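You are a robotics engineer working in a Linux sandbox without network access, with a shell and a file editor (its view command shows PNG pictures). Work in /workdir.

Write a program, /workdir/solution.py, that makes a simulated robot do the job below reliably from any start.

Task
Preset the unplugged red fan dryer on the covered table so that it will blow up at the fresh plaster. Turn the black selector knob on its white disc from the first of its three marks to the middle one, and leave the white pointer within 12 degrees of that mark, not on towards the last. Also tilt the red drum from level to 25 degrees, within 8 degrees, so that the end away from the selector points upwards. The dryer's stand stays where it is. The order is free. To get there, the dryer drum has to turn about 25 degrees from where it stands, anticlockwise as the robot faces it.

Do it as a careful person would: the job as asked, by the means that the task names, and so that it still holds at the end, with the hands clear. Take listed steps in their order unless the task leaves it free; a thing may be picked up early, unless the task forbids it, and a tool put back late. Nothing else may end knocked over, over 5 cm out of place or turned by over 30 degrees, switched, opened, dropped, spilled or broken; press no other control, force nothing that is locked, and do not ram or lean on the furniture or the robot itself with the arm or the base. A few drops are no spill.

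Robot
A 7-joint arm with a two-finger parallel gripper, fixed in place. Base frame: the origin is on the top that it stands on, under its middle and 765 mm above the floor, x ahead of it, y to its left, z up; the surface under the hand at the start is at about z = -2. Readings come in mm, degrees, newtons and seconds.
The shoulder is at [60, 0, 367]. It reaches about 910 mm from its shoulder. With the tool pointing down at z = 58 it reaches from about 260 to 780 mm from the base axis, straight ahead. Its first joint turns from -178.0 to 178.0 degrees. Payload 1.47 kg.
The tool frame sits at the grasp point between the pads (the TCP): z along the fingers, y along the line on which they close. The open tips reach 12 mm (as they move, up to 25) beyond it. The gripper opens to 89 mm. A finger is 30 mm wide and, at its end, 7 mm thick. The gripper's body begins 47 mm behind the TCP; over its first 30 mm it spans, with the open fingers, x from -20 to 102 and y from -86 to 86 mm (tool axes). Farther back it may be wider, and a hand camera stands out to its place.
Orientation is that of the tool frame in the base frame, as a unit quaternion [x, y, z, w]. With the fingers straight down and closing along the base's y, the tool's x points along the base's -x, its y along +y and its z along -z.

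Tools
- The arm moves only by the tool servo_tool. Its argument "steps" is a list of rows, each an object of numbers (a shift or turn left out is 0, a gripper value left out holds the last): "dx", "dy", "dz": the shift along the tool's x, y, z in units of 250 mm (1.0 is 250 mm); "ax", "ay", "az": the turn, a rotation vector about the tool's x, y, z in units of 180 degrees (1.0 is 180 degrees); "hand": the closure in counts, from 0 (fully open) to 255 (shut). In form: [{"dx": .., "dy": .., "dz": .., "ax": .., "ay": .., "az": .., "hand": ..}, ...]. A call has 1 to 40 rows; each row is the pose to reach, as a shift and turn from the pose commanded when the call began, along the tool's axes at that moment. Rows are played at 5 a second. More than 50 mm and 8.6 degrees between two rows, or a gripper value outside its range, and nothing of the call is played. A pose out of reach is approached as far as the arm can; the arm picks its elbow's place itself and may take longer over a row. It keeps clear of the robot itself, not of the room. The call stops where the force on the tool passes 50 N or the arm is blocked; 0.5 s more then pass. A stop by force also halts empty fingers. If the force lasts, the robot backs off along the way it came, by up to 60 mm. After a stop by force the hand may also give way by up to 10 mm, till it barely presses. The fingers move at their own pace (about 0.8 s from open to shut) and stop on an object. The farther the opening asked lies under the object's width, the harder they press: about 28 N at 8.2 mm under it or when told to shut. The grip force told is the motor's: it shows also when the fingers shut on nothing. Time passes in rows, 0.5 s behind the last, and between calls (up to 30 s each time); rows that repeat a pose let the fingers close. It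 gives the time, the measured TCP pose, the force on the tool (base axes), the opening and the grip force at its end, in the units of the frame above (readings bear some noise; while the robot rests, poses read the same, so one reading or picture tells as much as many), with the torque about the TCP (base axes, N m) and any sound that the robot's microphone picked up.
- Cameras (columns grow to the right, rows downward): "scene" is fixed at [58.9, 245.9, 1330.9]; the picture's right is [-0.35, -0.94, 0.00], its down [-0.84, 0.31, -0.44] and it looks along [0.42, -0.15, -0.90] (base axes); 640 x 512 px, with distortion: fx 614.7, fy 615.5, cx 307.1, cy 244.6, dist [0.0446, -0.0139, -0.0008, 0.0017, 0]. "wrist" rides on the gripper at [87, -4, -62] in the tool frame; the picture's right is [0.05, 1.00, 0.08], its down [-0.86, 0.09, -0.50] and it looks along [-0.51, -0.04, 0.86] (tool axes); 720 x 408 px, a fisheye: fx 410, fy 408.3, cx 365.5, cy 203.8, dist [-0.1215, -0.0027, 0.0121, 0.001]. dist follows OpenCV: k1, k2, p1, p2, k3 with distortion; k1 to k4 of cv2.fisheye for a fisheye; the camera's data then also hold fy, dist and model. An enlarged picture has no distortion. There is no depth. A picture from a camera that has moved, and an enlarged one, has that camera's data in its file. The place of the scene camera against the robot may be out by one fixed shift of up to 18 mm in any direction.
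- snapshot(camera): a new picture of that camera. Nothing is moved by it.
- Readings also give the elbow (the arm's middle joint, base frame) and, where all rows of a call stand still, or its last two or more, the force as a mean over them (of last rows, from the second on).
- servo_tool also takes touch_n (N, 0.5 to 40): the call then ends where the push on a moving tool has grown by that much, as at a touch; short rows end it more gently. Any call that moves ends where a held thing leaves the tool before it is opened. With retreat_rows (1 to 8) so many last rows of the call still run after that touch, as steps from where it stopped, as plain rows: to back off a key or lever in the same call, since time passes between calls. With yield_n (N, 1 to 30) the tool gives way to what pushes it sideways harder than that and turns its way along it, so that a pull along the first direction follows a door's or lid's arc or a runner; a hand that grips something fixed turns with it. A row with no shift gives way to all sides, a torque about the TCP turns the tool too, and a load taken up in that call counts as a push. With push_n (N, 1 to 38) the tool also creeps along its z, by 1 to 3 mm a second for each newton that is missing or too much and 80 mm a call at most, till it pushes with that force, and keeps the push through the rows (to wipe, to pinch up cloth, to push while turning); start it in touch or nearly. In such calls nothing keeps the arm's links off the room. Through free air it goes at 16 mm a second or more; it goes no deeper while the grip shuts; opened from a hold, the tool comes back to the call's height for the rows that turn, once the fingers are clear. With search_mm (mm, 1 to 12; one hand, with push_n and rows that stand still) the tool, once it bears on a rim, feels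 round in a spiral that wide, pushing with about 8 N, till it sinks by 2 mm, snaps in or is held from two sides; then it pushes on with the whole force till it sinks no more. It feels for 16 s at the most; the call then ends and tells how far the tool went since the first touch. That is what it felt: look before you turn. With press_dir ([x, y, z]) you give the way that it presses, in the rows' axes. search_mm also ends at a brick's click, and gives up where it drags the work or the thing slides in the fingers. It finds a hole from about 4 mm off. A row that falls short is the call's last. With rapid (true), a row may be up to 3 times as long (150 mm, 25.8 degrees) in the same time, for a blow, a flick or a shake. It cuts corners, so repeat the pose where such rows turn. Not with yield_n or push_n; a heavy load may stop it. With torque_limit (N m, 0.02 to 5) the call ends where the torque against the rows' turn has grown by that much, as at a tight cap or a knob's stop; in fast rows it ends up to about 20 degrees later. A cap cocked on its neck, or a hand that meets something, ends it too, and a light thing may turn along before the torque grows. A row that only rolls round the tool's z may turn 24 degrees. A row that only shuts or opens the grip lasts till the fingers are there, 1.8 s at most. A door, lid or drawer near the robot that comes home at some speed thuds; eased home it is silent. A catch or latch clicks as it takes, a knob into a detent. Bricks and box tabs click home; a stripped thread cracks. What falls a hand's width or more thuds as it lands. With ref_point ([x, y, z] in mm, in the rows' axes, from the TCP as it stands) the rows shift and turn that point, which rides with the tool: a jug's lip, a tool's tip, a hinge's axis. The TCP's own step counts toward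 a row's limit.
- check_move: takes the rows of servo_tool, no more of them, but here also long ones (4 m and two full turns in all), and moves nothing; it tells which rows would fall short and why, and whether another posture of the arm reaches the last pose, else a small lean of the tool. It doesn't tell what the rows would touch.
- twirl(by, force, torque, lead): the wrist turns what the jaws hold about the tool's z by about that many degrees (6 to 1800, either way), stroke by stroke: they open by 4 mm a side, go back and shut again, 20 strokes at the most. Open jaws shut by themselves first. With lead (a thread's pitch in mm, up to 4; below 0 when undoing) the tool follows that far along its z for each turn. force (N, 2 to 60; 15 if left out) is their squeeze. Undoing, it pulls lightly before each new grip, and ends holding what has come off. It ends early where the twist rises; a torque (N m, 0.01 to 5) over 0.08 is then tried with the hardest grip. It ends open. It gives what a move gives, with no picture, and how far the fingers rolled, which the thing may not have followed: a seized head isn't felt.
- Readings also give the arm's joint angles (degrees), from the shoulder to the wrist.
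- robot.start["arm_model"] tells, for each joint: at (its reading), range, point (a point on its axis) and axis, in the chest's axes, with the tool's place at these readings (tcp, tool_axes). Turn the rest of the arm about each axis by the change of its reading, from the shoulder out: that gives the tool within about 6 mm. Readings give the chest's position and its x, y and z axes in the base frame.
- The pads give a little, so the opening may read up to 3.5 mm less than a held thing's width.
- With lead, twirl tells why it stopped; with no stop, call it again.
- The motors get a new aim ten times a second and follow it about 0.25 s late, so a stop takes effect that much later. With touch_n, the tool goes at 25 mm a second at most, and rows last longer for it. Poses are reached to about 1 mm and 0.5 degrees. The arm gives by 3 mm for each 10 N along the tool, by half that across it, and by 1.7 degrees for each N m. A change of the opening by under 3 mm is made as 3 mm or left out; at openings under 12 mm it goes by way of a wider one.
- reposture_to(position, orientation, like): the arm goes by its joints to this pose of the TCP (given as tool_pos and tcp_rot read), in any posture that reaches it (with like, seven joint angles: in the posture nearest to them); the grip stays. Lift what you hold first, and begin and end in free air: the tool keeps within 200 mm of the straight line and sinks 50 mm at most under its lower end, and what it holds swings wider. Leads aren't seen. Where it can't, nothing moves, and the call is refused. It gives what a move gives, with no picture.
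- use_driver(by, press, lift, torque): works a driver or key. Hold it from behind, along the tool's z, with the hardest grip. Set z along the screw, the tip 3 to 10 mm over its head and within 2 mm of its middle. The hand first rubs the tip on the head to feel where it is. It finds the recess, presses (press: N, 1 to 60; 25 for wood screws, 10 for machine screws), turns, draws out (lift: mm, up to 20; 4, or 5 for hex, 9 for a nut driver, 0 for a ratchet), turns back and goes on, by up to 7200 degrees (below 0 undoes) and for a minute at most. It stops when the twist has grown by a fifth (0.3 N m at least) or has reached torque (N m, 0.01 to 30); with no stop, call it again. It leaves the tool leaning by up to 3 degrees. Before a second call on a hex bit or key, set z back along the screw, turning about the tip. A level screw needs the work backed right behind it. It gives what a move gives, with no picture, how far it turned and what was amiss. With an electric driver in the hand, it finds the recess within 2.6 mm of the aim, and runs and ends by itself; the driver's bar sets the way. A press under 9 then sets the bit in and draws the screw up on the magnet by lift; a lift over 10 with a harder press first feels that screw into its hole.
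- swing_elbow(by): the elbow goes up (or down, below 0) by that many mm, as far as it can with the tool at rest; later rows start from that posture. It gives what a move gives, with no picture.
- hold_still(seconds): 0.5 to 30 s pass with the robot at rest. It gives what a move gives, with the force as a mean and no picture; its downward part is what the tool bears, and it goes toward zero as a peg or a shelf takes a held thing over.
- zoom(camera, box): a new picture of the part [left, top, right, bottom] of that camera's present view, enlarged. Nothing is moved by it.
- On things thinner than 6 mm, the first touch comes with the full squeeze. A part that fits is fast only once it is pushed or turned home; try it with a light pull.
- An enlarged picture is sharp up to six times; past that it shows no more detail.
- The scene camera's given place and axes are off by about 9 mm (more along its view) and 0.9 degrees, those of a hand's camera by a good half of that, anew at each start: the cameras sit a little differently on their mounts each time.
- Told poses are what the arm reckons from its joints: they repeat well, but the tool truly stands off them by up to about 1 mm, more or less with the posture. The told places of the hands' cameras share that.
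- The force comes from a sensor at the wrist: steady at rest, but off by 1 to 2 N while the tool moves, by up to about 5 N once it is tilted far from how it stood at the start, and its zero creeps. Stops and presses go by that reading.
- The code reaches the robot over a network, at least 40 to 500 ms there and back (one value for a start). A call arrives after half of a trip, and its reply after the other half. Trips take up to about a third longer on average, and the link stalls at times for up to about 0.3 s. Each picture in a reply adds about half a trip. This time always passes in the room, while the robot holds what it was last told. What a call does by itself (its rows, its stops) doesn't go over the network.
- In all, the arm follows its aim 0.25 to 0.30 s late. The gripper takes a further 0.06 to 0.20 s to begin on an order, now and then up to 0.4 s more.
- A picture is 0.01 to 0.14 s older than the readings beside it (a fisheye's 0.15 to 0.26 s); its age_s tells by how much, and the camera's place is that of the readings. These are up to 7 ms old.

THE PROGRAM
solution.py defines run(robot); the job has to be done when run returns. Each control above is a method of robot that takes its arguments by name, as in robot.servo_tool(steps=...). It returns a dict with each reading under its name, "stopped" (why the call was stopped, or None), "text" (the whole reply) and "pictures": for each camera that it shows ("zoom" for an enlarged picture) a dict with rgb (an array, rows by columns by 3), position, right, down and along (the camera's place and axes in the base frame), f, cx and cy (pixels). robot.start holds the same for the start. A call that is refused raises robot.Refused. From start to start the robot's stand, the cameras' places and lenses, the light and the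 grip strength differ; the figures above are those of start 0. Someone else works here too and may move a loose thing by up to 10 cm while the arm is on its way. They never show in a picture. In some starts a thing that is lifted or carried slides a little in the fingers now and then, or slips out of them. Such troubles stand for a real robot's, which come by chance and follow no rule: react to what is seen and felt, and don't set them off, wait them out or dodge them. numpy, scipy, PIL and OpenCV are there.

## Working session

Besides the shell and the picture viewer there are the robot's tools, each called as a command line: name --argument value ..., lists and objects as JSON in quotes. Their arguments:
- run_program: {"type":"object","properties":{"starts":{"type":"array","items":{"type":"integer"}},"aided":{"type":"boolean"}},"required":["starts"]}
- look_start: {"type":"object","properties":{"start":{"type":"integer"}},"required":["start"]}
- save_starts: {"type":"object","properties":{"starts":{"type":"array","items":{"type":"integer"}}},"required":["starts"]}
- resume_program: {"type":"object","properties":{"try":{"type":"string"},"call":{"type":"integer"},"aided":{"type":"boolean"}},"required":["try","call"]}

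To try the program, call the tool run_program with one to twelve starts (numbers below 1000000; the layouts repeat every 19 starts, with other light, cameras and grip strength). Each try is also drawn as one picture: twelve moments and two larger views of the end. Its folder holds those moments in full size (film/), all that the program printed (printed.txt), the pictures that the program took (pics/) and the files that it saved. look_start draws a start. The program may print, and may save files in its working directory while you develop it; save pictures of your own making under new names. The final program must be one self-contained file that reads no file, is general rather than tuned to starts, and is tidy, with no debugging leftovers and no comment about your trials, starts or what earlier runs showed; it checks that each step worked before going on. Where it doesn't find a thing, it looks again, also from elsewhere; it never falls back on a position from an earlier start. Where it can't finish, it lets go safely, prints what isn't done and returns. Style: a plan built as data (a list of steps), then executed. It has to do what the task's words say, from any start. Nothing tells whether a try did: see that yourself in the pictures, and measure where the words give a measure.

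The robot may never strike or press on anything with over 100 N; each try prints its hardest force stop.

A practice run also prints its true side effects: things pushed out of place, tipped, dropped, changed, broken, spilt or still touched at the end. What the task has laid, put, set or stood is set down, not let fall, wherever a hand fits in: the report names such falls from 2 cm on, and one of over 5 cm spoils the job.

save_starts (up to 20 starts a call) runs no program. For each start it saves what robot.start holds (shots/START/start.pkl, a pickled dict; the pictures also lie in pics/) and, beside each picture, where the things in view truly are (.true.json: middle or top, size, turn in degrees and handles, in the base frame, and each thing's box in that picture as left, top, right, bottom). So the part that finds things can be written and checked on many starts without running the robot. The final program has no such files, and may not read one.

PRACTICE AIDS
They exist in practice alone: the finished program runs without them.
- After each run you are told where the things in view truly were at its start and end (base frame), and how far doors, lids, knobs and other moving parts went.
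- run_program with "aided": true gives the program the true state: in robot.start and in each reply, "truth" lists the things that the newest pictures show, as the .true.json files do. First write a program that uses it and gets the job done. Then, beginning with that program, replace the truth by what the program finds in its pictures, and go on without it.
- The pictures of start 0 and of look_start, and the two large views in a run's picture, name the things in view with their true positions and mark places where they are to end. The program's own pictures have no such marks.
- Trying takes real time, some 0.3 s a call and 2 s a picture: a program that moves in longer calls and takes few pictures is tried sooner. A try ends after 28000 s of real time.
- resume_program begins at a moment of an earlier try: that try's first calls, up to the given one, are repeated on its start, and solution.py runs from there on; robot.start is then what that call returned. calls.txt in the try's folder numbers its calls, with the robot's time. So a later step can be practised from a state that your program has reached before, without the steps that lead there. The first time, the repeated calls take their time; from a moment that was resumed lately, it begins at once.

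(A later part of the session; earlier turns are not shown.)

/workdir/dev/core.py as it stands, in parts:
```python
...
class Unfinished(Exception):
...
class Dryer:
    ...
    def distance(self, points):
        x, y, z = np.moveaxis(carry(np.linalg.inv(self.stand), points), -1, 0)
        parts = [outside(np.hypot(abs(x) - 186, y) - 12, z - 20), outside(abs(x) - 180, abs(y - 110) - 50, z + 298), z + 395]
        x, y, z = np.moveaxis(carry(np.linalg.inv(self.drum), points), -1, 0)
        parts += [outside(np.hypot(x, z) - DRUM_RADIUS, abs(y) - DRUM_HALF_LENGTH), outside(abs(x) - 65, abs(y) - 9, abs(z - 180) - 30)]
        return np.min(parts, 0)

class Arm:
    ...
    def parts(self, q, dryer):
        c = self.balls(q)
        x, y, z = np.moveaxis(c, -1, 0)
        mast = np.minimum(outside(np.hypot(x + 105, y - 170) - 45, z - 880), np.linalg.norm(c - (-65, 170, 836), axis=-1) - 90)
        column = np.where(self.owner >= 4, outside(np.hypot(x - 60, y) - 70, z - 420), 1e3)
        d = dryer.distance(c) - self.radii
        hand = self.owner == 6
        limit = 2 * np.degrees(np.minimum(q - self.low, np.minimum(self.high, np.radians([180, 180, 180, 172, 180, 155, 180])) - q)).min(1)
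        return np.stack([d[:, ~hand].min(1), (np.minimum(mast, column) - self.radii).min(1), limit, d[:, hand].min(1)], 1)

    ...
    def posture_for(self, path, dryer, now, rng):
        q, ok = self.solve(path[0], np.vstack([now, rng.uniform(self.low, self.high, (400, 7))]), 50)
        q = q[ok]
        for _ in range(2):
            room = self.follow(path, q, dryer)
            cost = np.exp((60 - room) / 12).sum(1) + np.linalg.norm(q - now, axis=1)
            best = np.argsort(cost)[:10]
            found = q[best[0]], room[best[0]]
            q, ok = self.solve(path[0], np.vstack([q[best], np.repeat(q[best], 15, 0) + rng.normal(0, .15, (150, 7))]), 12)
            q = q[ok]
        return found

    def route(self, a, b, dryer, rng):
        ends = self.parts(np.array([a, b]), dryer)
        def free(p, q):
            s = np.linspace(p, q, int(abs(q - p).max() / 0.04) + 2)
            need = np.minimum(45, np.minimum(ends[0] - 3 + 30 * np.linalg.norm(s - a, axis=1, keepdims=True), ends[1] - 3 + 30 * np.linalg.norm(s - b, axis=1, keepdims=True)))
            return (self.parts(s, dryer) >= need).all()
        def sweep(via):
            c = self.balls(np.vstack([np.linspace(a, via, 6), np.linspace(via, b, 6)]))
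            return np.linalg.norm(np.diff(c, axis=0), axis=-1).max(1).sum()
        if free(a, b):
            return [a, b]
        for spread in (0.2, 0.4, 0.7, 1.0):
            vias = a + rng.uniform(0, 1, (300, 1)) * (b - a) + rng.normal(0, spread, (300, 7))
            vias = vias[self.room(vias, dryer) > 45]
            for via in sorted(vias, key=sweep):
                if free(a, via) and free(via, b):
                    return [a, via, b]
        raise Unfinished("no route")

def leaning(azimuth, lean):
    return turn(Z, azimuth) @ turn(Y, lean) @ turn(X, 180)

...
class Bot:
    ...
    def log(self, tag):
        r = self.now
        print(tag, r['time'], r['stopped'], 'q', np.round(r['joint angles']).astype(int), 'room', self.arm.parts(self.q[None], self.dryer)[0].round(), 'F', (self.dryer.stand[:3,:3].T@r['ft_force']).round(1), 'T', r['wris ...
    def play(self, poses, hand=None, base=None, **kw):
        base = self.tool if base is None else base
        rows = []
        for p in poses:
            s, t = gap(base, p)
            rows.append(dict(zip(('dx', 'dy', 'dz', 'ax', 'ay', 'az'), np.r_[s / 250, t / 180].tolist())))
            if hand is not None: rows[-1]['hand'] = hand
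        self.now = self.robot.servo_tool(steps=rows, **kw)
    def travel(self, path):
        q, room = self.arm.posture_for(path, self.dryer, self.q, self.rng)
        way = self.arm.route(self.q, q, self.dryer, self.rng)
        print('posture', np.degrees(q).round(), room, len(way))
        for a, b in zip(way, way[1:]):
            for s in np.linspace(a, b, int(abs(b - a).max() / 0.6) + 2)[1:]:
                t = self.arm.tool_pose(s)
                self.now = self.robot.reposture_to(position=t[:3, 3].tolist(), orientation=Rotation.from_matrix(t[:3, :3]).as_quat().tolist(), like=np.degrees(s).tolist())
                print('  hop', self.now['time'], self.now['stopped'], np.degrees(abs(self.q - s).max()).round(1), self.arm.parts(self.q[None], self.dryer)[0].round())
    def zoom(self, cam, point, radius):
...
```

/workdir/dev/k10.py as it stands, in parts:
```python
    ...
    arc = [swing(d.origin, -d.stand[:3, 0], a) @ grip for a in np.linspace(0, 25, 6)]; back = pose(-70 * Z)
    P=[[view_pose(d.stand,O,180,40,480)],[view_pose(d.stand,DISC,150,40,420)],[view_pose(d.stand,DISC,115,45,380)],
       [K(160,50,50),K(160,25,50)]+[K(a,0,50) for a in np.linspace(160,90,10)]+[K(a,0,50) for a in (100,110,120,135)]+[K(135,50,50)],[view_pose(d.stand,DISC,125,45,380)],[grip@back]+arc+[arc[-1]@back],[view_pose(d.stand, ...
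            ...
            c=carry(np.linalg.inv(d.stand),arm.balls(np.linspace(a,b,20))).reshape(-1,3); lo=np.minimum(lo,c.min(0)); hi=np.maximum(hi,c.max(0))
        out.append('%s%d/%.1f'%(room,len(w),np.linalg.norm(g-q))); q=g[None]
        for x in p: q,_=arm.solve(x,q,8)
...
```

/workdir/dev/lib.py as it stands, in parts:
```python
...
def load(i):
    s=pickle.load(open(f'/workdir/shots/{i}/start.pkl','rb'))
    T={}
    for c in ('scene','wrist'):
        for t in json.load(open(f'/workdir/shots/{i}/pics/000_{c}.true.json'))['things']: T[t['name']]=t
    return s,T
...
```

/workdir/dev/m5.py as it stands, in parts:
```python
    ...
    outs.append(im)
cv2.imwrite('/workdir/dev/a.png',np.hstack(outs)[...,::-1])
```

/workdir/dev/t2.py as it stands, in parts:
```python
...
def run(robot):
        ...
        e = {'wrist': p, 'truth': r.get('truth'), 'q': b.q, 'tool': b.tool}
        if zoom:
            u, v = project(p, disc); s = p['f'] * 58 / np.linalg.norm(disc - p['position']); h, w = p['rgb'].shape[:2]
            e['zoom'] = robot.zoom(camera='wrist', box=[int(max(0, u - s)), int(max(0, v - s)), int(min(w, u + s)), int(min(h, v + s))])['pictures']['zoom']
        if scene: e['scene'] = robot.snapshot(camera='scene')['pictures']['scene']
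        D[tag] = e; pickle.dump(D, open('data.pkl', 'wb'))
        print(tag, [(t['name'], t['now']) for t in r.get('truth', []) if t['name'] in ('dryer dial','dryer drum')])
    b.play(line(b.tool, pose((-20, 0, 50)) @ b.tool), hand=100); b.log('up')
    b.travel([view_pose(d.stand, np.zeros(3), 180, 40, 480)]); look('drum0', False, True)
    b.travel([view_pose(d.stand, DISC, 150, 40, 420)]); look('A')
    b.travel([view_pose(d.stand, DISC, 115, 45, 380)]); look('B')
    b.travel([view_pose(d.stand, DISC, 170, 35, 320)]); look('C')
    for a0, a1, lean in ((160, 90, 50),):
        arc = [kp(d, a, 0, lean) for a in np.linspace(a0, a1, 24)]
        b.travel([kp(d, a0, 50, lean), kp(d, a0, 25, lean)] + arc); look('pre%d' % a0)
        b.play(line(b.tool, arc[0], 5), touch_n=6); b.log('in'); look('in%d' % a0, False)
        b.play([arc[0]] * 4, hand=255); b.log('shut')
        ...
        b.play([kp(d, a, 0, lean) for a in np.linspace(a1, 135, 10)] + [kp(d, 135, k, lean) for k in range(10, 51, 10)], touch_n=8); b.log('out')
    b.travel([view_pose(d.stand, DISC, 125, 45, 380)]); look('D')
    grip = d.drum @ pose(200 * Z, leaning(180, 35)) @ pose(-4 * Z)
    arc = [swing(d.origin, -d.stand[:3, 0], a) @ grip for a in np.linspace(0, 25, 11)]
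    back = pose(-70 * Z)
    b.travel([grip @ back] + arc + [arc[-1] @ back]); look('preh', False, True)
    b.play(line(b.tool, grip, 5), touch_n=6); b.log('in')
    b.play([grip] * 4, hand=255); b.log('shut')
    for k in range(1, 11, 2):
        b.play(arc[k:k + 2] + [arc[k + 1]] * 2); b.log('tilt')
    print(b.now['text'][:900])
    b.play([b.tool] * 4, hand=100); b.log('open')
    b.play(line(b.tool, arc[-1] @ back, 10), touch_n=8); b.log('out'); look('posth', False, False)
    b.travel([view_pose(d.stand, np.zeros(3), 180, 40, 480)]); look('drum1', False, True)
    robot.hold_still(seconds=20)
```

run_program --starts '[9]' --aided true

```text
start 9: the program ran to its end; ended at 130 s after 73 calls; force stops 0; side effects: none; picture: runs/017_start9/film.png
truly, at the start (base frame, mm): dryer dial middle [312.0, 430.0, 126.0], turned to 0.0 degrees (shut 0.0, open 140.0); dryer drum middle [412.0, 328.0, 411.0], turned to 0.0 degrees (shut 0.0, open 40.0); dryer fan middle [411.0, 338.0, 411.0], turned to 0.0 degrees (shut 0.0, open 360.0)
truly, at the end (base frame, mm): dryer dial middle [312.0, 430.0, 126.0], turned to 69.6 degrees (shut 0.0, open 140.0); dryer drum middle [412.0, 328.0, 411.0], turned to 25.1 degrees (shut 0.0, open 40.0)
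truly, parts that move: dryer dial turns from 0 (shut) to 140 (open) degrees: 0 at the start, 0 to 69.6 on the way, 69.6 at the end; dryer drum turns from 0 (shut) to 40 (open) degrees: 0 at the start, 0 to 25.1 on the way, 25.1 at the end; dryer fan turns from 0 (shut) to 360 (open) degrees: 0 at the start, 0 to 0 on the way, 0 at the end
2.   17.  146.   83.  -42.   95. -120.] [78.49151801 51.40997329 57.16137989] 3
  hop 72.1 None 3.8 [115.  54.  64.  58.]
  hop 73.6 None 8.0 [141.  58.  72.  59.]
  hop 75.2 None 6.8 [142. 112.  63. 134.]
  hop 76.5 None 4.3 [142. 108.  61.  68.]
  hop 77.9 None 1.4 [142. 103.  59.  25.]
preh [('dryer dial', 69.6), ('dryer drum', 0.0)]
in 83.5 None q [ -70   20  140   94  -44   85 -118] room [ 79. 137.  71. -26.] F [-0.1  0.  -0.6] T [0.01, -0.06, -0.01] w 54.2 0.1 [69.6, 0.0] 
shut 85.1 None q [ -70   20  140   94  -44   85 -118] room [ 79. 138.  71. -26.] F [ 0.   0.1 -0.4] T [0.01, -0.04, -0.02] w 15.7 27.8 [69.6, 0.1] 
tilt 86.6 None q [ -68   13  137   89  -42   87 -121] room [ 79. 116.  77. -22.] F [-3.1 -5.4  1.2] T [-0.04, -0.03, 0.0] w 15.7 27.6 [69.6, 4.4] 
tilt 88.2 None q [ -67    4  133   83  -38   89 -126] room [ 84.  88.  84. -14.] F [-3.9 -6.1  1.3] T [-0.06, 0.09, 0.18] w 15.7 27.5 [69.6, 10.1] 
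tilt 89.8 None q [ -68   -4  130   78  -34   90 -130] room [91. 62. 89.  2.] F [-4.2 -6.   1.1] T [-0.03, 0.11, 0.1] w 15.7 27.8 [69.6, 15.1] 
tilt 91.4 None q [ -71  -12  129   73  -30   92 -135] room [102.  49.  80.   1.] F [-4.1 -5.3  1.7] T [-0.12, 0.01, -0.23] w 15.7 27.9 [69.6, 20.0] 
tilt 93.0 None q [ -76  -19  132   66  -28   95 -139] room [110.  54.  72.  -8.] F [-3.9 -5.   1.7] T [-0.12, -0.06, -0.2] w 15.7 27.4 [69.6, 25.1] 
time: 93.0
tool_pos: [401.7, 413.9, 595.2]
tcp_rot: [-0.107, 0.927, -0.194, 0.302]
ft_force: [-3.4, -5.3, 1.7]
mean force: [-3.04, -4.97, 1.63]
wrist_torque: [-0.12, -0.06, -0.2]
gripper_width: 15.7
grasp_force: 27.4
joint angles: [-76.3, -19.1, 132.1, 66.0, -27.9, 95.4, -139.2]
elbow: [67.0, 134.9, 632.0]
joints allow a turn about the tool's z of: [350.0, -40.0]
chest position: [0.1, 0.1, 367.2]
chest axes: [[1.0, 0.0, 0.0001], [0.0, 1.0, 0.0001], [-0.0001, -0.0001, 1.0]]
open 95.6 None q [ -76  -19  132   66  -28   95 -139] room [110.  53.  72.  -7.] F [-0.2 -0.2 -0.6] T [0.0, -0.07, 0.02] w 54.2 0.0 [69.6, 25.1] 
out 99.1 None q [ -83  -31  132   39  -20  109 -147] room [124.  64.  57.  48.] F [-0.1 -0.4 -0.6] T [0.01, -0.07, 0.03] w 54.2 0.0 [69.6, 25.1] 
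posth [('dryer dial', 69.6), ('dryer drum', 25.1)]
posture [-15.  23. 141.  68. -47. 133. -89.] [134.11793069  36.42718978  43.68593485] 3
  hop 102.6 None 7.9 [153.  55.  88. 130.]
  hop 104.2 None 3.4 [138.  50.  74. 103.]
  hop 105.7 None 0.9 [135.  48.  59. 130.]
  hop 107.3 None 1.0 [134.  36.  43. 186.]
drum1 [('dryer dial', 69.6), ('dryer drum', 25.1)]
```

```bash
cd /workdir; sed -n '28,48p' runs/017_start9/printed.txt; cat > dev/show.py <<'E'
import sys,pickle,cv2,numpy as np
run=sys.argv[1]; cols=int(sys.argv[2]); W=int(sys.argv[3])
D=pickle.load(open(f'/workdir/runs/{run}/data.pkl','rb')); ims=[]
for a in sys.argv[4:]:
    t,c=a.split('.'); i=D[t][c]['rgb'][...,::-1]; i=cv2.resize(i,(W,round(i.shape[0]*W/i.shape[1])),interpolation=cv2.INTER_AREA); cv2.putText(i,a,(4,14),0,.5,(0,255,255),1); ims.append(i)
H=max(i.shape[0] for i in ims); ims=[np.vstack([i,np.zeros((H-i.shape[0],W,3),np.uint8)]) for i in ims]
while len(ims)%cols: ims.append(ims[0]*0)
cv2.imwrite('/workdir/dev/a.png',np.vstack([np.hstack(ims[k:k+cols]) for k in range(0,len(ims),cols)]))
E
python dev/show.py 017_start9 3 520 drum0.wrist A.wrist B.wrist C.wrist pre160.wrist D.wrist preh.wrist posth.wrist drum1.wrist
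```

```text
posture [-65. -28. 147. 120. -44.  55. -49.] [12.06776521 24.09407386 49.67526572] 2
  hop 45.1 None 4.4 [77. 13. 64. 47.]
pre160 [('dryer dial', 0.0), ('dryer drum', 0.0)]
in 50.1 None q [-64 -33 140 122 -43  46 -50] room [36. 20. 69. 12.] F [-0.1 -0.5 -0.5] T [0.03, -0.06, 0.05] w 53.9 0.0 [0.0, 0.0] 
in160 [('dryer dial', 0.0), ('dryer drum', 0.0)]
shut 53.4 None q [-64 -33 140 122 -43  46 -50] room [37. 20. 70. 13.] F [-1.9 -2.9  0.4] T [-0.02, -0.05, 0.0] w 8.8 28.6 [0.1, 0.0] 
turn 59.3 None q [-93 -65 147  57   3 106 -36] room [15. 80. 56. 23.] F [-1.5 -2.3  0.7] T [-0.21, 0.03, 0.0] w 8.8 27.6 [69.3, 0.0] 
open 61.5 None q [-93 -66 147  57   4 106 -36] room [15. 80. 56. 22.] F [-0.2  0.1 -0.1] T [-0.03, -0.02, 0.03] w 54.2 0.0 [69.6, 0.0] 
out 66.3 None q [-70 -45 146  95 -20  74 -51] room [78. 21. 58. 47.] F [-0.2 -0.2 -0.6] T [-0.02, -0.07, 0.02] w 54.2 0.1 [69.6, 0.0] 
posture [-77. -34. 147.  72.   3.  89. -58.] [107.51202897  52.73315329  56.08855435] 2
  hop 67.9 None 1.0 [108.  51.  58.  77.]
D [('dryer dial', 69.6), ('dryer drum', 0.0)]
posture [ -72.   17.  146.   83.  -42.   95. -120.] [78.49151801 51.40997329 57.16137989] 3
  hop 72.1 None 3.8 [115.  54.  64.  58.]
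  hop 73.6 None 8.0 [141.  58.  72.  59.]
  hop 75.2 None 6.8 [142. 112.  63. 134.]
  hop 76.5 None 4.3 [142. 108.  61.  68.]
  hop 77.9 None 1.4 [142. 103.  59.  25.]
preh [('dryer dial', 69.6), ('dryer drum', 0.0)]
in 83.5 None q [ -70   20  140   94  -44   85 -118] room [ 79. 137.  71. -26.] F [-0.1  0.  -0.6] T [0.01, -0.06, -0.01] w 54.2 0.1 [69.6, 0.0] 
shut 85.1 None q [ -70   20  140   94  -44   85 -118] room [ 79. 138.  71. -26.] F [ 0.   0.1 -0.4] T [0.01, -0.04, -0.02] w 15.7 27.8 [69.6, 0.1] 
```

View /workdir/dev/a.png

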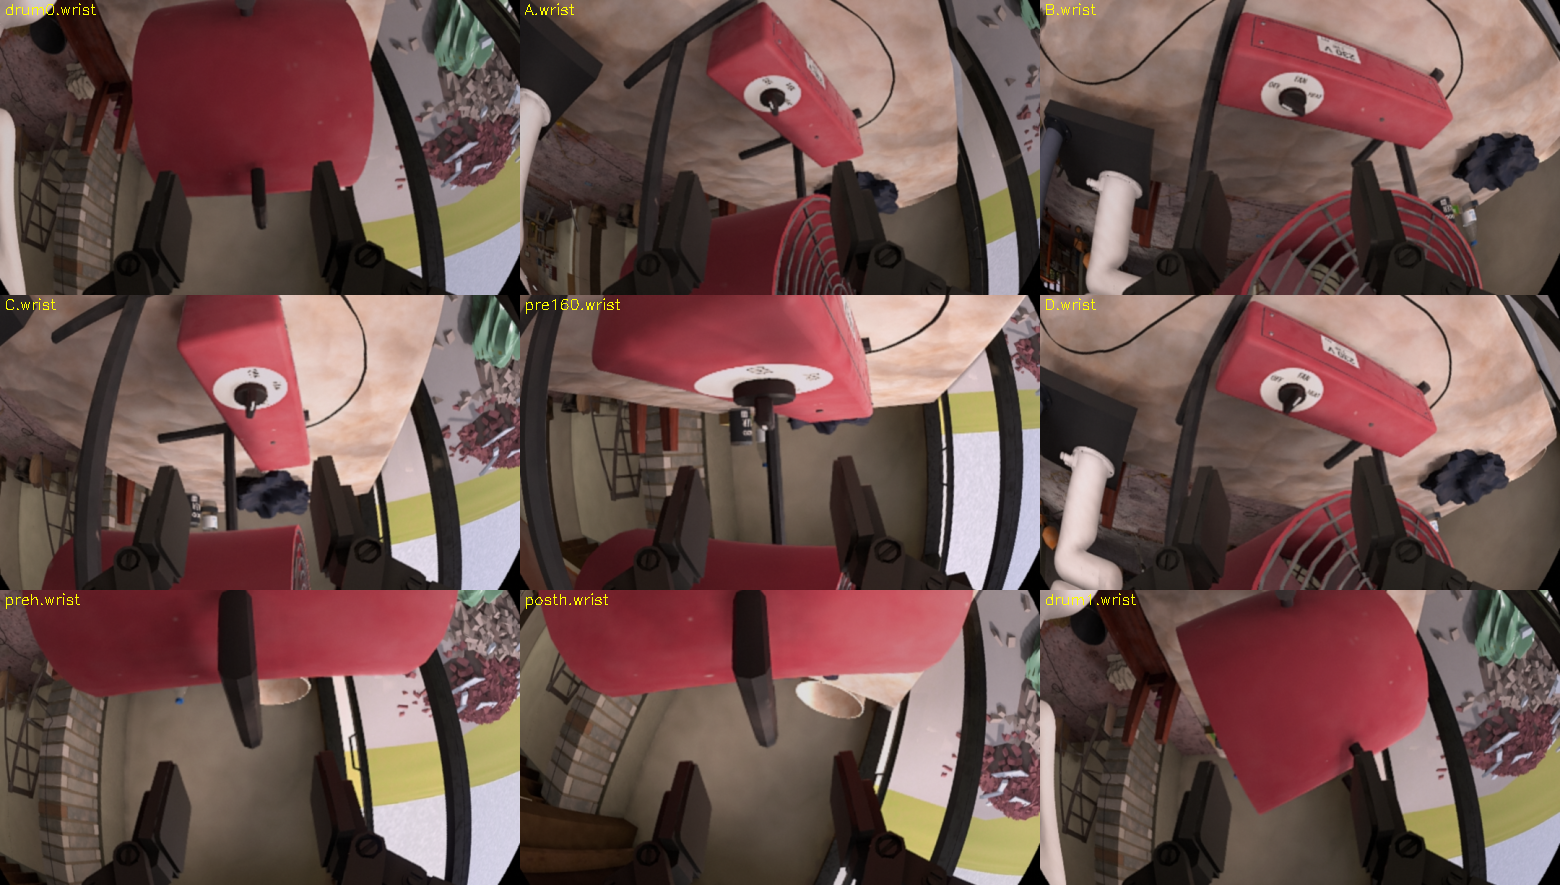

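```bash
cd /workdir/dev; python - <<'E'
s=open('core.py').read()
a=s.index("    def route"); b=s.index("def leaning")
s=s[:a]+'''    def route(self, start, goal, dryer, rng):
        ends = np.array([start, goal])
        at_ends = self.parts(ends, dryer)
        def free(a, b):
            q = np.linspace(a, b, int(abs(b - a).max() / 0.04) + 2)
            need = (at_ends - 3 + 30 * np.linalg.norm(q[:, None] - ends, axis=-1, keepdims=True)).min(1)
            return (self.parts(q, dryer) >= np.minimum(need, 45)).all()
        trees = [[[start]], [[goal]]]
        way = [start, goal] if free(start, goal) else None
        for k in range(4000):
            if way: break
            near, far = trees[k % 2], trees[1 - k % 2]
            aim = start + rng.uniform() * (goal - start) + rng.normal(0, 0.15 + k / 2000, 7)
            branch = min(near, key=lambda b: np.linalg.norm(b[-1] - aim))
            tip = branch[-1] + (aim - branch[-1]) / max(1, np.linalg.norm(aim - branch[-1]) / 0.5)
            if free(branch[-1], tip):
                near.append(branch + [tip])
                other = min(far, key=lambda b: np.linalg.norm(b[-1] - tip))
                if free(tip, other[-1]):
                    way = (near[-1] + other[::-1])[::-1 if k % 2 else 1]
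        else:
            raise Unfinished("no route")
        self.k = k
        short = [0]
        while short[-1] < len(way) - 1:
            short.append(next(j for j in range(len(way) - 1, 0, -1) if j == short[-1] + 1 or free(way[short[-1]], way[j])))
        return [way[j] for j in short]

'''+s[b:]
s=s.replace("limit = 2 *","limit = 2.5 *")
s=s.replace("z + 395]","z + 395, 800 - np.hypot(x, y)]")
open('core.py','w').write(s)
s=open('k10.py').read()
s=s.replace("'%s%d/%.1f'%(room,len(w),np.linalg.norm(g-q))","'%s%d/%d/%.1f'%(room,len(w),arm.k,np.linalg.norm(np.diff(w,axis=0),axis=-1).sum())")
open('k10.py','w').write(s)
E
timeout 500 python k10.py | sed 's/\.\]/]/g; s/\. / /g; s/  */ /g'; cat core.py t2.py > ../solution.py
```

```text
0 2 [206 64 72]2/0/0.6 [166 86 125]3/3/1.9 [103 90 180]2/0/0.7 [29 79 63]3/8/4.9 [106 86 95]2/0/0.8 [ 79 113 67]3/16/1.9 [206 62 75]5/218/4.0 [-504 -383] [-37 358]
1 2 [202 56 79]2/0/0.9 [166 79 114]3/1/2.1 [100 116 175]2/0/0.9 [37 53 48]2/0/2.1 [107 138 153]2/0/0.8 [ 79 144 70]4/22/2.6 [202 56 80]5/34/3.9 [-547 -291] [ 41 358]
2 2 [169 80 91]2/0/0.6 [166 86 122]2/0/1.6 [107 85 181]2/0/0.8 [29 66 68]4/23/4.7 [111 84 95]2/0/0.8 [ 79 103 85]3/13/1.8 [168 73 98]6/98/3.5 [-580 -368] [-37 358]
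3 2 [154 71 89]2/0/0.9 [166 75 172]3/1/1.7 [ 94 56 158]2/0/1.0 [33 47 72]3/2/3.6 [112 75 80]2/0/0.7 [79 77 69]4/50/2.5 [159 87 61]3/1/1.8 [-547 -443] [-37 358]
4 2 [134 73 82]2/0/1.5 [152 71 187]3/29/1.7 [ 86 55 142]2/0/1.2 [26 38 68]4/132/3.8 [113 66 72]2/0/0.8 [79 85 59]4/25/1.9 [186 79 72]3/47/2.1 [-563 -428] [-11 358]
5 2 [205 68 75]4/211/6.1 [166 84 131]2/0/1.5 [105 80 181]2/0/0.8 [29 69 72]3/4/5.2 [108 92 97]2/0/0.8 [ 79 105 74]3/4/2.3 [202 66 78]5/298/3.7 [-518 -401] [-37 358]
6 2 [169 76 82]2/0/0.6 [166 97 105]2/0/1.6 [107 85 167]2/0/0.8 [29 55 52]3/20/1.9 [110 86 146]2/0/1.1 [ 79 105 87]3/5/1.9 [174 85 76]2/0/1.2 [-573 -269] [-37 358]
7 2 [171 73 71]4/139/5.6 [166 70 172]2/0/1.6 [ 96 73 159]2/0/1.9 [44 71 91]2/0/3.2 [113 129 139]2/0/0.7 [ 79 122 83]3/15/2.1 [144 144 58]3/5/2.2 [-564 -334] [-37 358]
8 2 [206 75 80]5/242/5.7 [166 91 116]2/0/1.5 [103 84 173]2/0/0.7 [29 49 58]3/3/1.7 [106 88 152]2/0/0.9 [79 99 96]3/8/1.9 [209 79 76]2/0/1.1 [-524 -309] [-37 358]
9 3 [134 39 49]5/145/5.1 [102 56 164]2/0/2.3 [101 60 68]4/296/3.7 [12 27 61]4/62/1.8 [107 57 63]2/0/0.7 [79 55 64]4/47/2.4 [134 39 50]4/224/2.7 [-452 -494] [ 47 358]
10 2 [199 56 78]2/0/0.9 [136 85 115]2/0/1.9 [ 88 141 125]2/0/1.3 [34 59 45]4/11/5.1 [107 144 143]2/0/0.8 [ 79 144 71]4/41/2.7 [199 56 79]4/63/4.0 [-541 -288] [ 39 373]
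11 2 [192 75 68]2/0/0.9 [166 81 166]2/0/1.5 [ 92 73 163]2/0/1.9 [42 57 91]2/0/3.0 [113 117 133]2/0/0.7 [ 79 127 87]4/23/2.4 [196 70 71]2/0/2.5 [-533 -359] [-30 358]
12 2 [204 64 71]4/216/6.3 [166 70 146]2/0/1.5 [107 69 177]2/0/0.9 [29 59 75]4/14/4.8 [108 88 91]2/0/0.7 [78 98 79]3/6/1.8 [202 62 73]3/244/3.0 [-507 -418] [-37 358]
13 2 [176 54 57]2/0/1.1 [166 88 117]3/1/2.0 [102 121 180]2/0/0.7 [ 60 114 45]3/42/3.8 [113 144 108]2/0/0.9 [ 79 144 75]4/14/3.4 [177 54 57]4/11/3.8 [-701 -287] [-37 362]
14 2 [158 74 72]2/0/0.7 [161 80 160]2/0/1.6 [100 75 167]2/0/1.9 [50 66 76]3/29/3.4 [113 123 156]2/0/0.8 [ 79 134 97]4/14/2.4 [158 71 74]2/0/2.7 [-601 -328] [ -4 358]
15 3 [167 45 58]2/0/1.3 [166 56 87]3/3/1.9 [103 74 179]2/0/1.0 [29 38 72]3/12/4.6 [107 71 87]2/0/0.7 [79 88 76]3/14/1.9 [167 45 58]5/488/3.8 [-508 -399] [ -4 358]
16 2 [190 73 82]4/174/5.6 [166 79 140]2/0/1.4 [107 66 181]2/0/0.9 [30 57 80]3/21/4.6 [110 95 99]2/0/0.7 [ 79 110 81]4/10/2.0 [188 68 87]6/28/2.8 [-524 -311] [-37 389]
17 2 [139 82 91]2/0/0.8 [143 84 180]2/0/1.3 [ 97 56 154]2/0/1.3 [32 49 81]3/46/3.6 [113 80 85]2/0/0.8 [ 79 108 64]4/17/1.8 [178 110 69]2/0/1.8 [-552 -465] [-37 358]
18 2 [206 64 71]2/0/0.7 [166 77 133]2/0/1.5 [106 75 177]2/0/0.9 [29 62 72]4/17/4.9 [108 89 94]2/0/0.7 [ 79 108 77]3/2/1.8 [204 63 73]3/273/3.0 [-509 -408] [-30 358]
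34 2 [166 46 58]2/0/1.2 [166 56 87]3/23/1.8 [103 74 179]2/0/1.0 [29 37 73]4/11/4.6 [107 71 86]2/0/0.7 [79 88 76]4/35/2.1 [167 45 58]4/493/3.5 [-497 -382] [ -3 374]
53 2 [166 46 58]2/0/1.2 [166 56 87]3/3/1.9 [103 74 179]2/0/1.0 [29 38 72]3/12/4.6 [107 71 87]2/0/0.7 [79 88 76]3/14/1.9 [167 45 58]5/488/3.8 [-503 -392] [ -2 358]
58 2 [203 56 78]2/0/1.6 [142 85 119]2/0/1.9 [ 90 144 111]2/0/1.4 [37 53 48]3/50/5.5 [107 138 153]2/0/0.8 [ 79 144 70]4/49/2.5 [202 56 79]5/74/3.6 [-547 -334] [ 13 358]
72 2 [166 46 58]2/0/1.2 [166 56 87]3/3/1.9 [103 74 179]2/0/1.0 [29 38 72]3/12/4.6 [107 71 86]2/0/0.7 [79 88 76]3/14/1.9 [167 45 58]5/488/3.8 [-503 -392] [ -2 358]
```

```bash
cd /workdir/dev; sed -i 's/np.exp((60 - room)/np.exp((52 - room)/' core.py; sed -i 's/O,180,40,480/O,200,40,490/g' k10.py; sed -i 's/np.zeros(3), 180, 40, 480/np.zeros(3), 200, 40, 490/' t2.py
timeout 500 python k10.py | sed 's/\.\]/]/g; s/\. / /g; s/  */ /g'; sed -i "s/^                print('  hop'/                if self.now['stopped'] or np.degrees(abs(self.q - s).max()) > 9 or self.arm.parts(self.q[None], self.dryer).min() < 22: print('  hop'/; s/^        print('posture'.*$//" core.py; sed -i "s/    print(b.now\['text'\]\[:900\])//; s/^        print(tag, .*$//" t2.py; python - <<'E'
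s=open('core.py').read()
s=s.replace("        print(tag, r['time']","        if r['stopped'] or tag in ('shut','turn','last'): print(tag, r['time']")
open('core.py','w').write(s)
s=open('t2.py').read()
s=s.replace("""    for k in range(1, 11, 2):
        b.play(arc[k:k + 2] + [arc[k + 1]] * 2); b.log('tilt')""","    b.play(arc + arc[-1:] * 2, touch_n=40); b.log('last')")
open('t2.py','w').write(s)
E
cat core.py t2.py > ../solution.py
```

```text
0 2 [203 86 72]2/0/0.5 [166 81 124]2/0/1.9 [102 85 180]2/0/0.7 [29 42 64]3/20/1.6 [105 86 160]2/0/0.8 [79 87 93]3/5/1.8 [202 83 74]3/14/1.2 [-504 -383] [-37 358]
1 2 [195 55 71]2/0/0.8 [166 76 114]3/15/2.3 [100 111 175]2/0/0.8 [36 55 48]2/0/2.2 [107 138 151]2/0/0.8 [ 79 144 70]4/13/2.5 [193 55 74]4/39/4.0 [-543 -354] [-37 361]
2 2 [165 101 77]2/0/0.5 [166 85 122]2/0/1.9 [106 81 187]2/0/0.8 [28 45 69]3/20/1.8 [109 79 165]2/0/0.9 [79 80 79]3/5/1.8 [164 101 77]2/0/1.0 [-562 -368] [-37 358]
3 2 [138 89 92]2/0/0.5 [166 75 172]3/1/2.0 [ 94 56 158]2/0/1.0 [33 47 72]3/2/3.6 [112 76 79]2/0/0.7 [79 76 70]3/34/2.2 [138 81 85]4/642/5.0 [-547 -443] [-37 358]
4 3 [119 86 80]2/0/0.6 [153 71 187]3/6/1.7 [ 87 54 143]2/0/1.2 [22 53 55]3/141/3.9 [113 67 71]2/0/0.8 [79 85 59]4/37/2.0 [119 85 79]6/680/5.4 [-564 -428] [ 22 358]
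5 2 [189 82 80]6/307/6.0 [166 78 130]2/0/1.9 [104 74 185]2/0/0.8 [29 42 73]3/5/1.6 [106 80 168]2/0/0.8 [79 84 91]4/21/2.0 [190 85 78]3/3/1.1 [-528 -371] [ 11 358]
6 2 [170 86 66]2/0/0.7 [166 96 104]2/0/2.0 [107 81 167]2/0/0.8 [29 55 52]3/20/1.8 [110 79 146]2/0/1.0 [79 95 81]3/5/1.8 [170 86 66]3/14/1.3 [-573 -328] [-37 358]
7 2 [155 70 58]3/5/1.2 [132 132 171]5/144/4.7 [ 78 93 151]2/0/1.0 [44 71 91]2/0/3.0 [113 130 138]2/0/0.7 [ 79 122 83]3/10/1.9 [153 56 93]2/0/2.2 [-586 -401] [-37 358]
8 2 [197 77 74]5/335/6.1 [166 89 116]2/0/1.9 [102 78 173]2/0/0.7 [29 49 58]3/6/1.5 [106 82 152]2/0/0.9 [79 92 94]3/4/1.8 [199 80 72]3/1/1.1 [-531 -357] [-37 358]
9 4 [167 42 89]4/176/6.4 [163 68 178]5/104/2.9 [ 57 40 143]3/43/1.5 [12 27 61]6/233/4.4 [107 57 63]2/0/0.7 [79 55 64]5/107/2.3 [167 42 90]6/702/5.6 [-482 -588] [112 360]
10 2 [192 55 70]2/0/0.8 [148 79 114]2/0/2.2 [ 88 141 125]2/0/1.4 [30 47 53]3/2/1.5 [106 83 149]2/0/0.8 [79 71 92]3/21/2.2 [192 55 70]3/3/1.7 [-530 -347] [-24 358]
11 2 [190 67 66]2/0/0.6 [166 76 166]2/0/1.8 [105 56 168]2/0/0.9 [43 56 91]4/17/4.1 [113 116 135]2/0/0.7 [ 79 132 76]4/78/2.5 [175 55 92]3/168/3.8 [-534 -404] [ -1 358]
12 3 [184 83 83]4/290/6.5 [166 67 146]2/0/1.8 [104 64 178]2/0/0.8 [30 57 77]4/11/4.6 [108 89 90]2/0/0.7 [78 92 79]3/2/1.9 [182 77 87]4/228/3.1 [-517 -418] [ 40 392]
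13 2 [187 51 47]2/0/1.0 [166 85 118]3/15/2.1 [102 117 180]2/0/0.7 [ 60 115 45]3/28/3.8 [113 144 109]2/0/0.9 [ 79 144 74]4/70/3.6 [139 82 75]5/105/5.6 [-693 -342] [-37 358]
14 2 [157 66 68]2/0/0.6 [159 75 160]2/0/1.9 [113 56 168]2/0/1.1 [52 63 76]4/50/4.5 [113 121 162]2/0/0.8 [ 79 134 96]3/4/2.0 [137 56 81]2/0/2.3 [-610 -394] [-37 358]
15 2 [188 85 87]2/0/0.5 [166 54 116]2/0/2.0 [103 74 179]2/0/0.8 [29 53 58]4/17/4.8 [107 72 84]2/0/0.8 [79 86 76]3/2/1.8 [188 84 87]4/329/3.2 [-513 -399] [ 4 358]
16 2 [177 83 82]5/216/6.1 [166 77 140]2/0/1.8 [105 63 181]2/0/0.8 [29 41 82]4/2/1.7 [107 74 181]2/0/0.8 [79 82 86]4/38/2.0 [178 84 81]3/3/1.2 [-525 -376] [-37 373]
17 2 [124 91 97]2/0/0.4 [143 84 180]2/0/1.7 [ 98 55 154]2/0/1.3 [32 49 81]4/46/3.7 [113 80 84]2/0/0.8 [ 79 108 64]4/17/1.8 [123 78 86]4/309/4.9 [-557 -465] [-37 358]
18 2 [190 94 75]2/0/0.5 [166 71 139]2/0/1.8 [104 72 181]2/0/0.8 [29 63 72]3/17/4.7 [108 90 89]2/0/0.7 [ 79 108 77]3/2/1.8 [185 78 85]6/429/3.1 [-522 -408] [-37 358]
34 2 [191 87 81]2/0/1.0 [166 54 111]2/0/2.0 [103 74 179]2/0/0.9 [29 53 58]4/17/4.8 [107 72 84]2/0/0.8 [79 86 76]3/2/1.8 [188 85 87]4/329/3.2 [-513 -385] [ 4 358]
53 2 [191 87 81]2/0/1.0 [166 54 111]2/0/2.0 [103 74 179]2/0/0.9 [29 53 58]4/17/4.8 [107 72 84]2/0/0.8 [79 86 76]3/2/1.8 [188 85 87]4/329/3.2 [-513 -385] [ 4 358]
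58 2 [195 55 71]2/0/1.5 [166 75 114]3/15/2.3 [100 111 175]2/0/0.8 [36 55 48]2/0/2.2 [107 139 151]2/0/0.8 [ 79 144 70]4/13/2.5 [193 55 74]4/39/4.0 [-543 -354] [-37 361]
72 2 [190 87 81]2/0/1.0 [166 54 111]2/0/2.0 [103 74 179]2/0/0.9 [29 53 58]4/17/4.8 [107 72 84]2/0/0.8 [79 85 76]3/2/1.8 [188 84 87]4/329/3.2 [-513 -385] [ 4 358]
```

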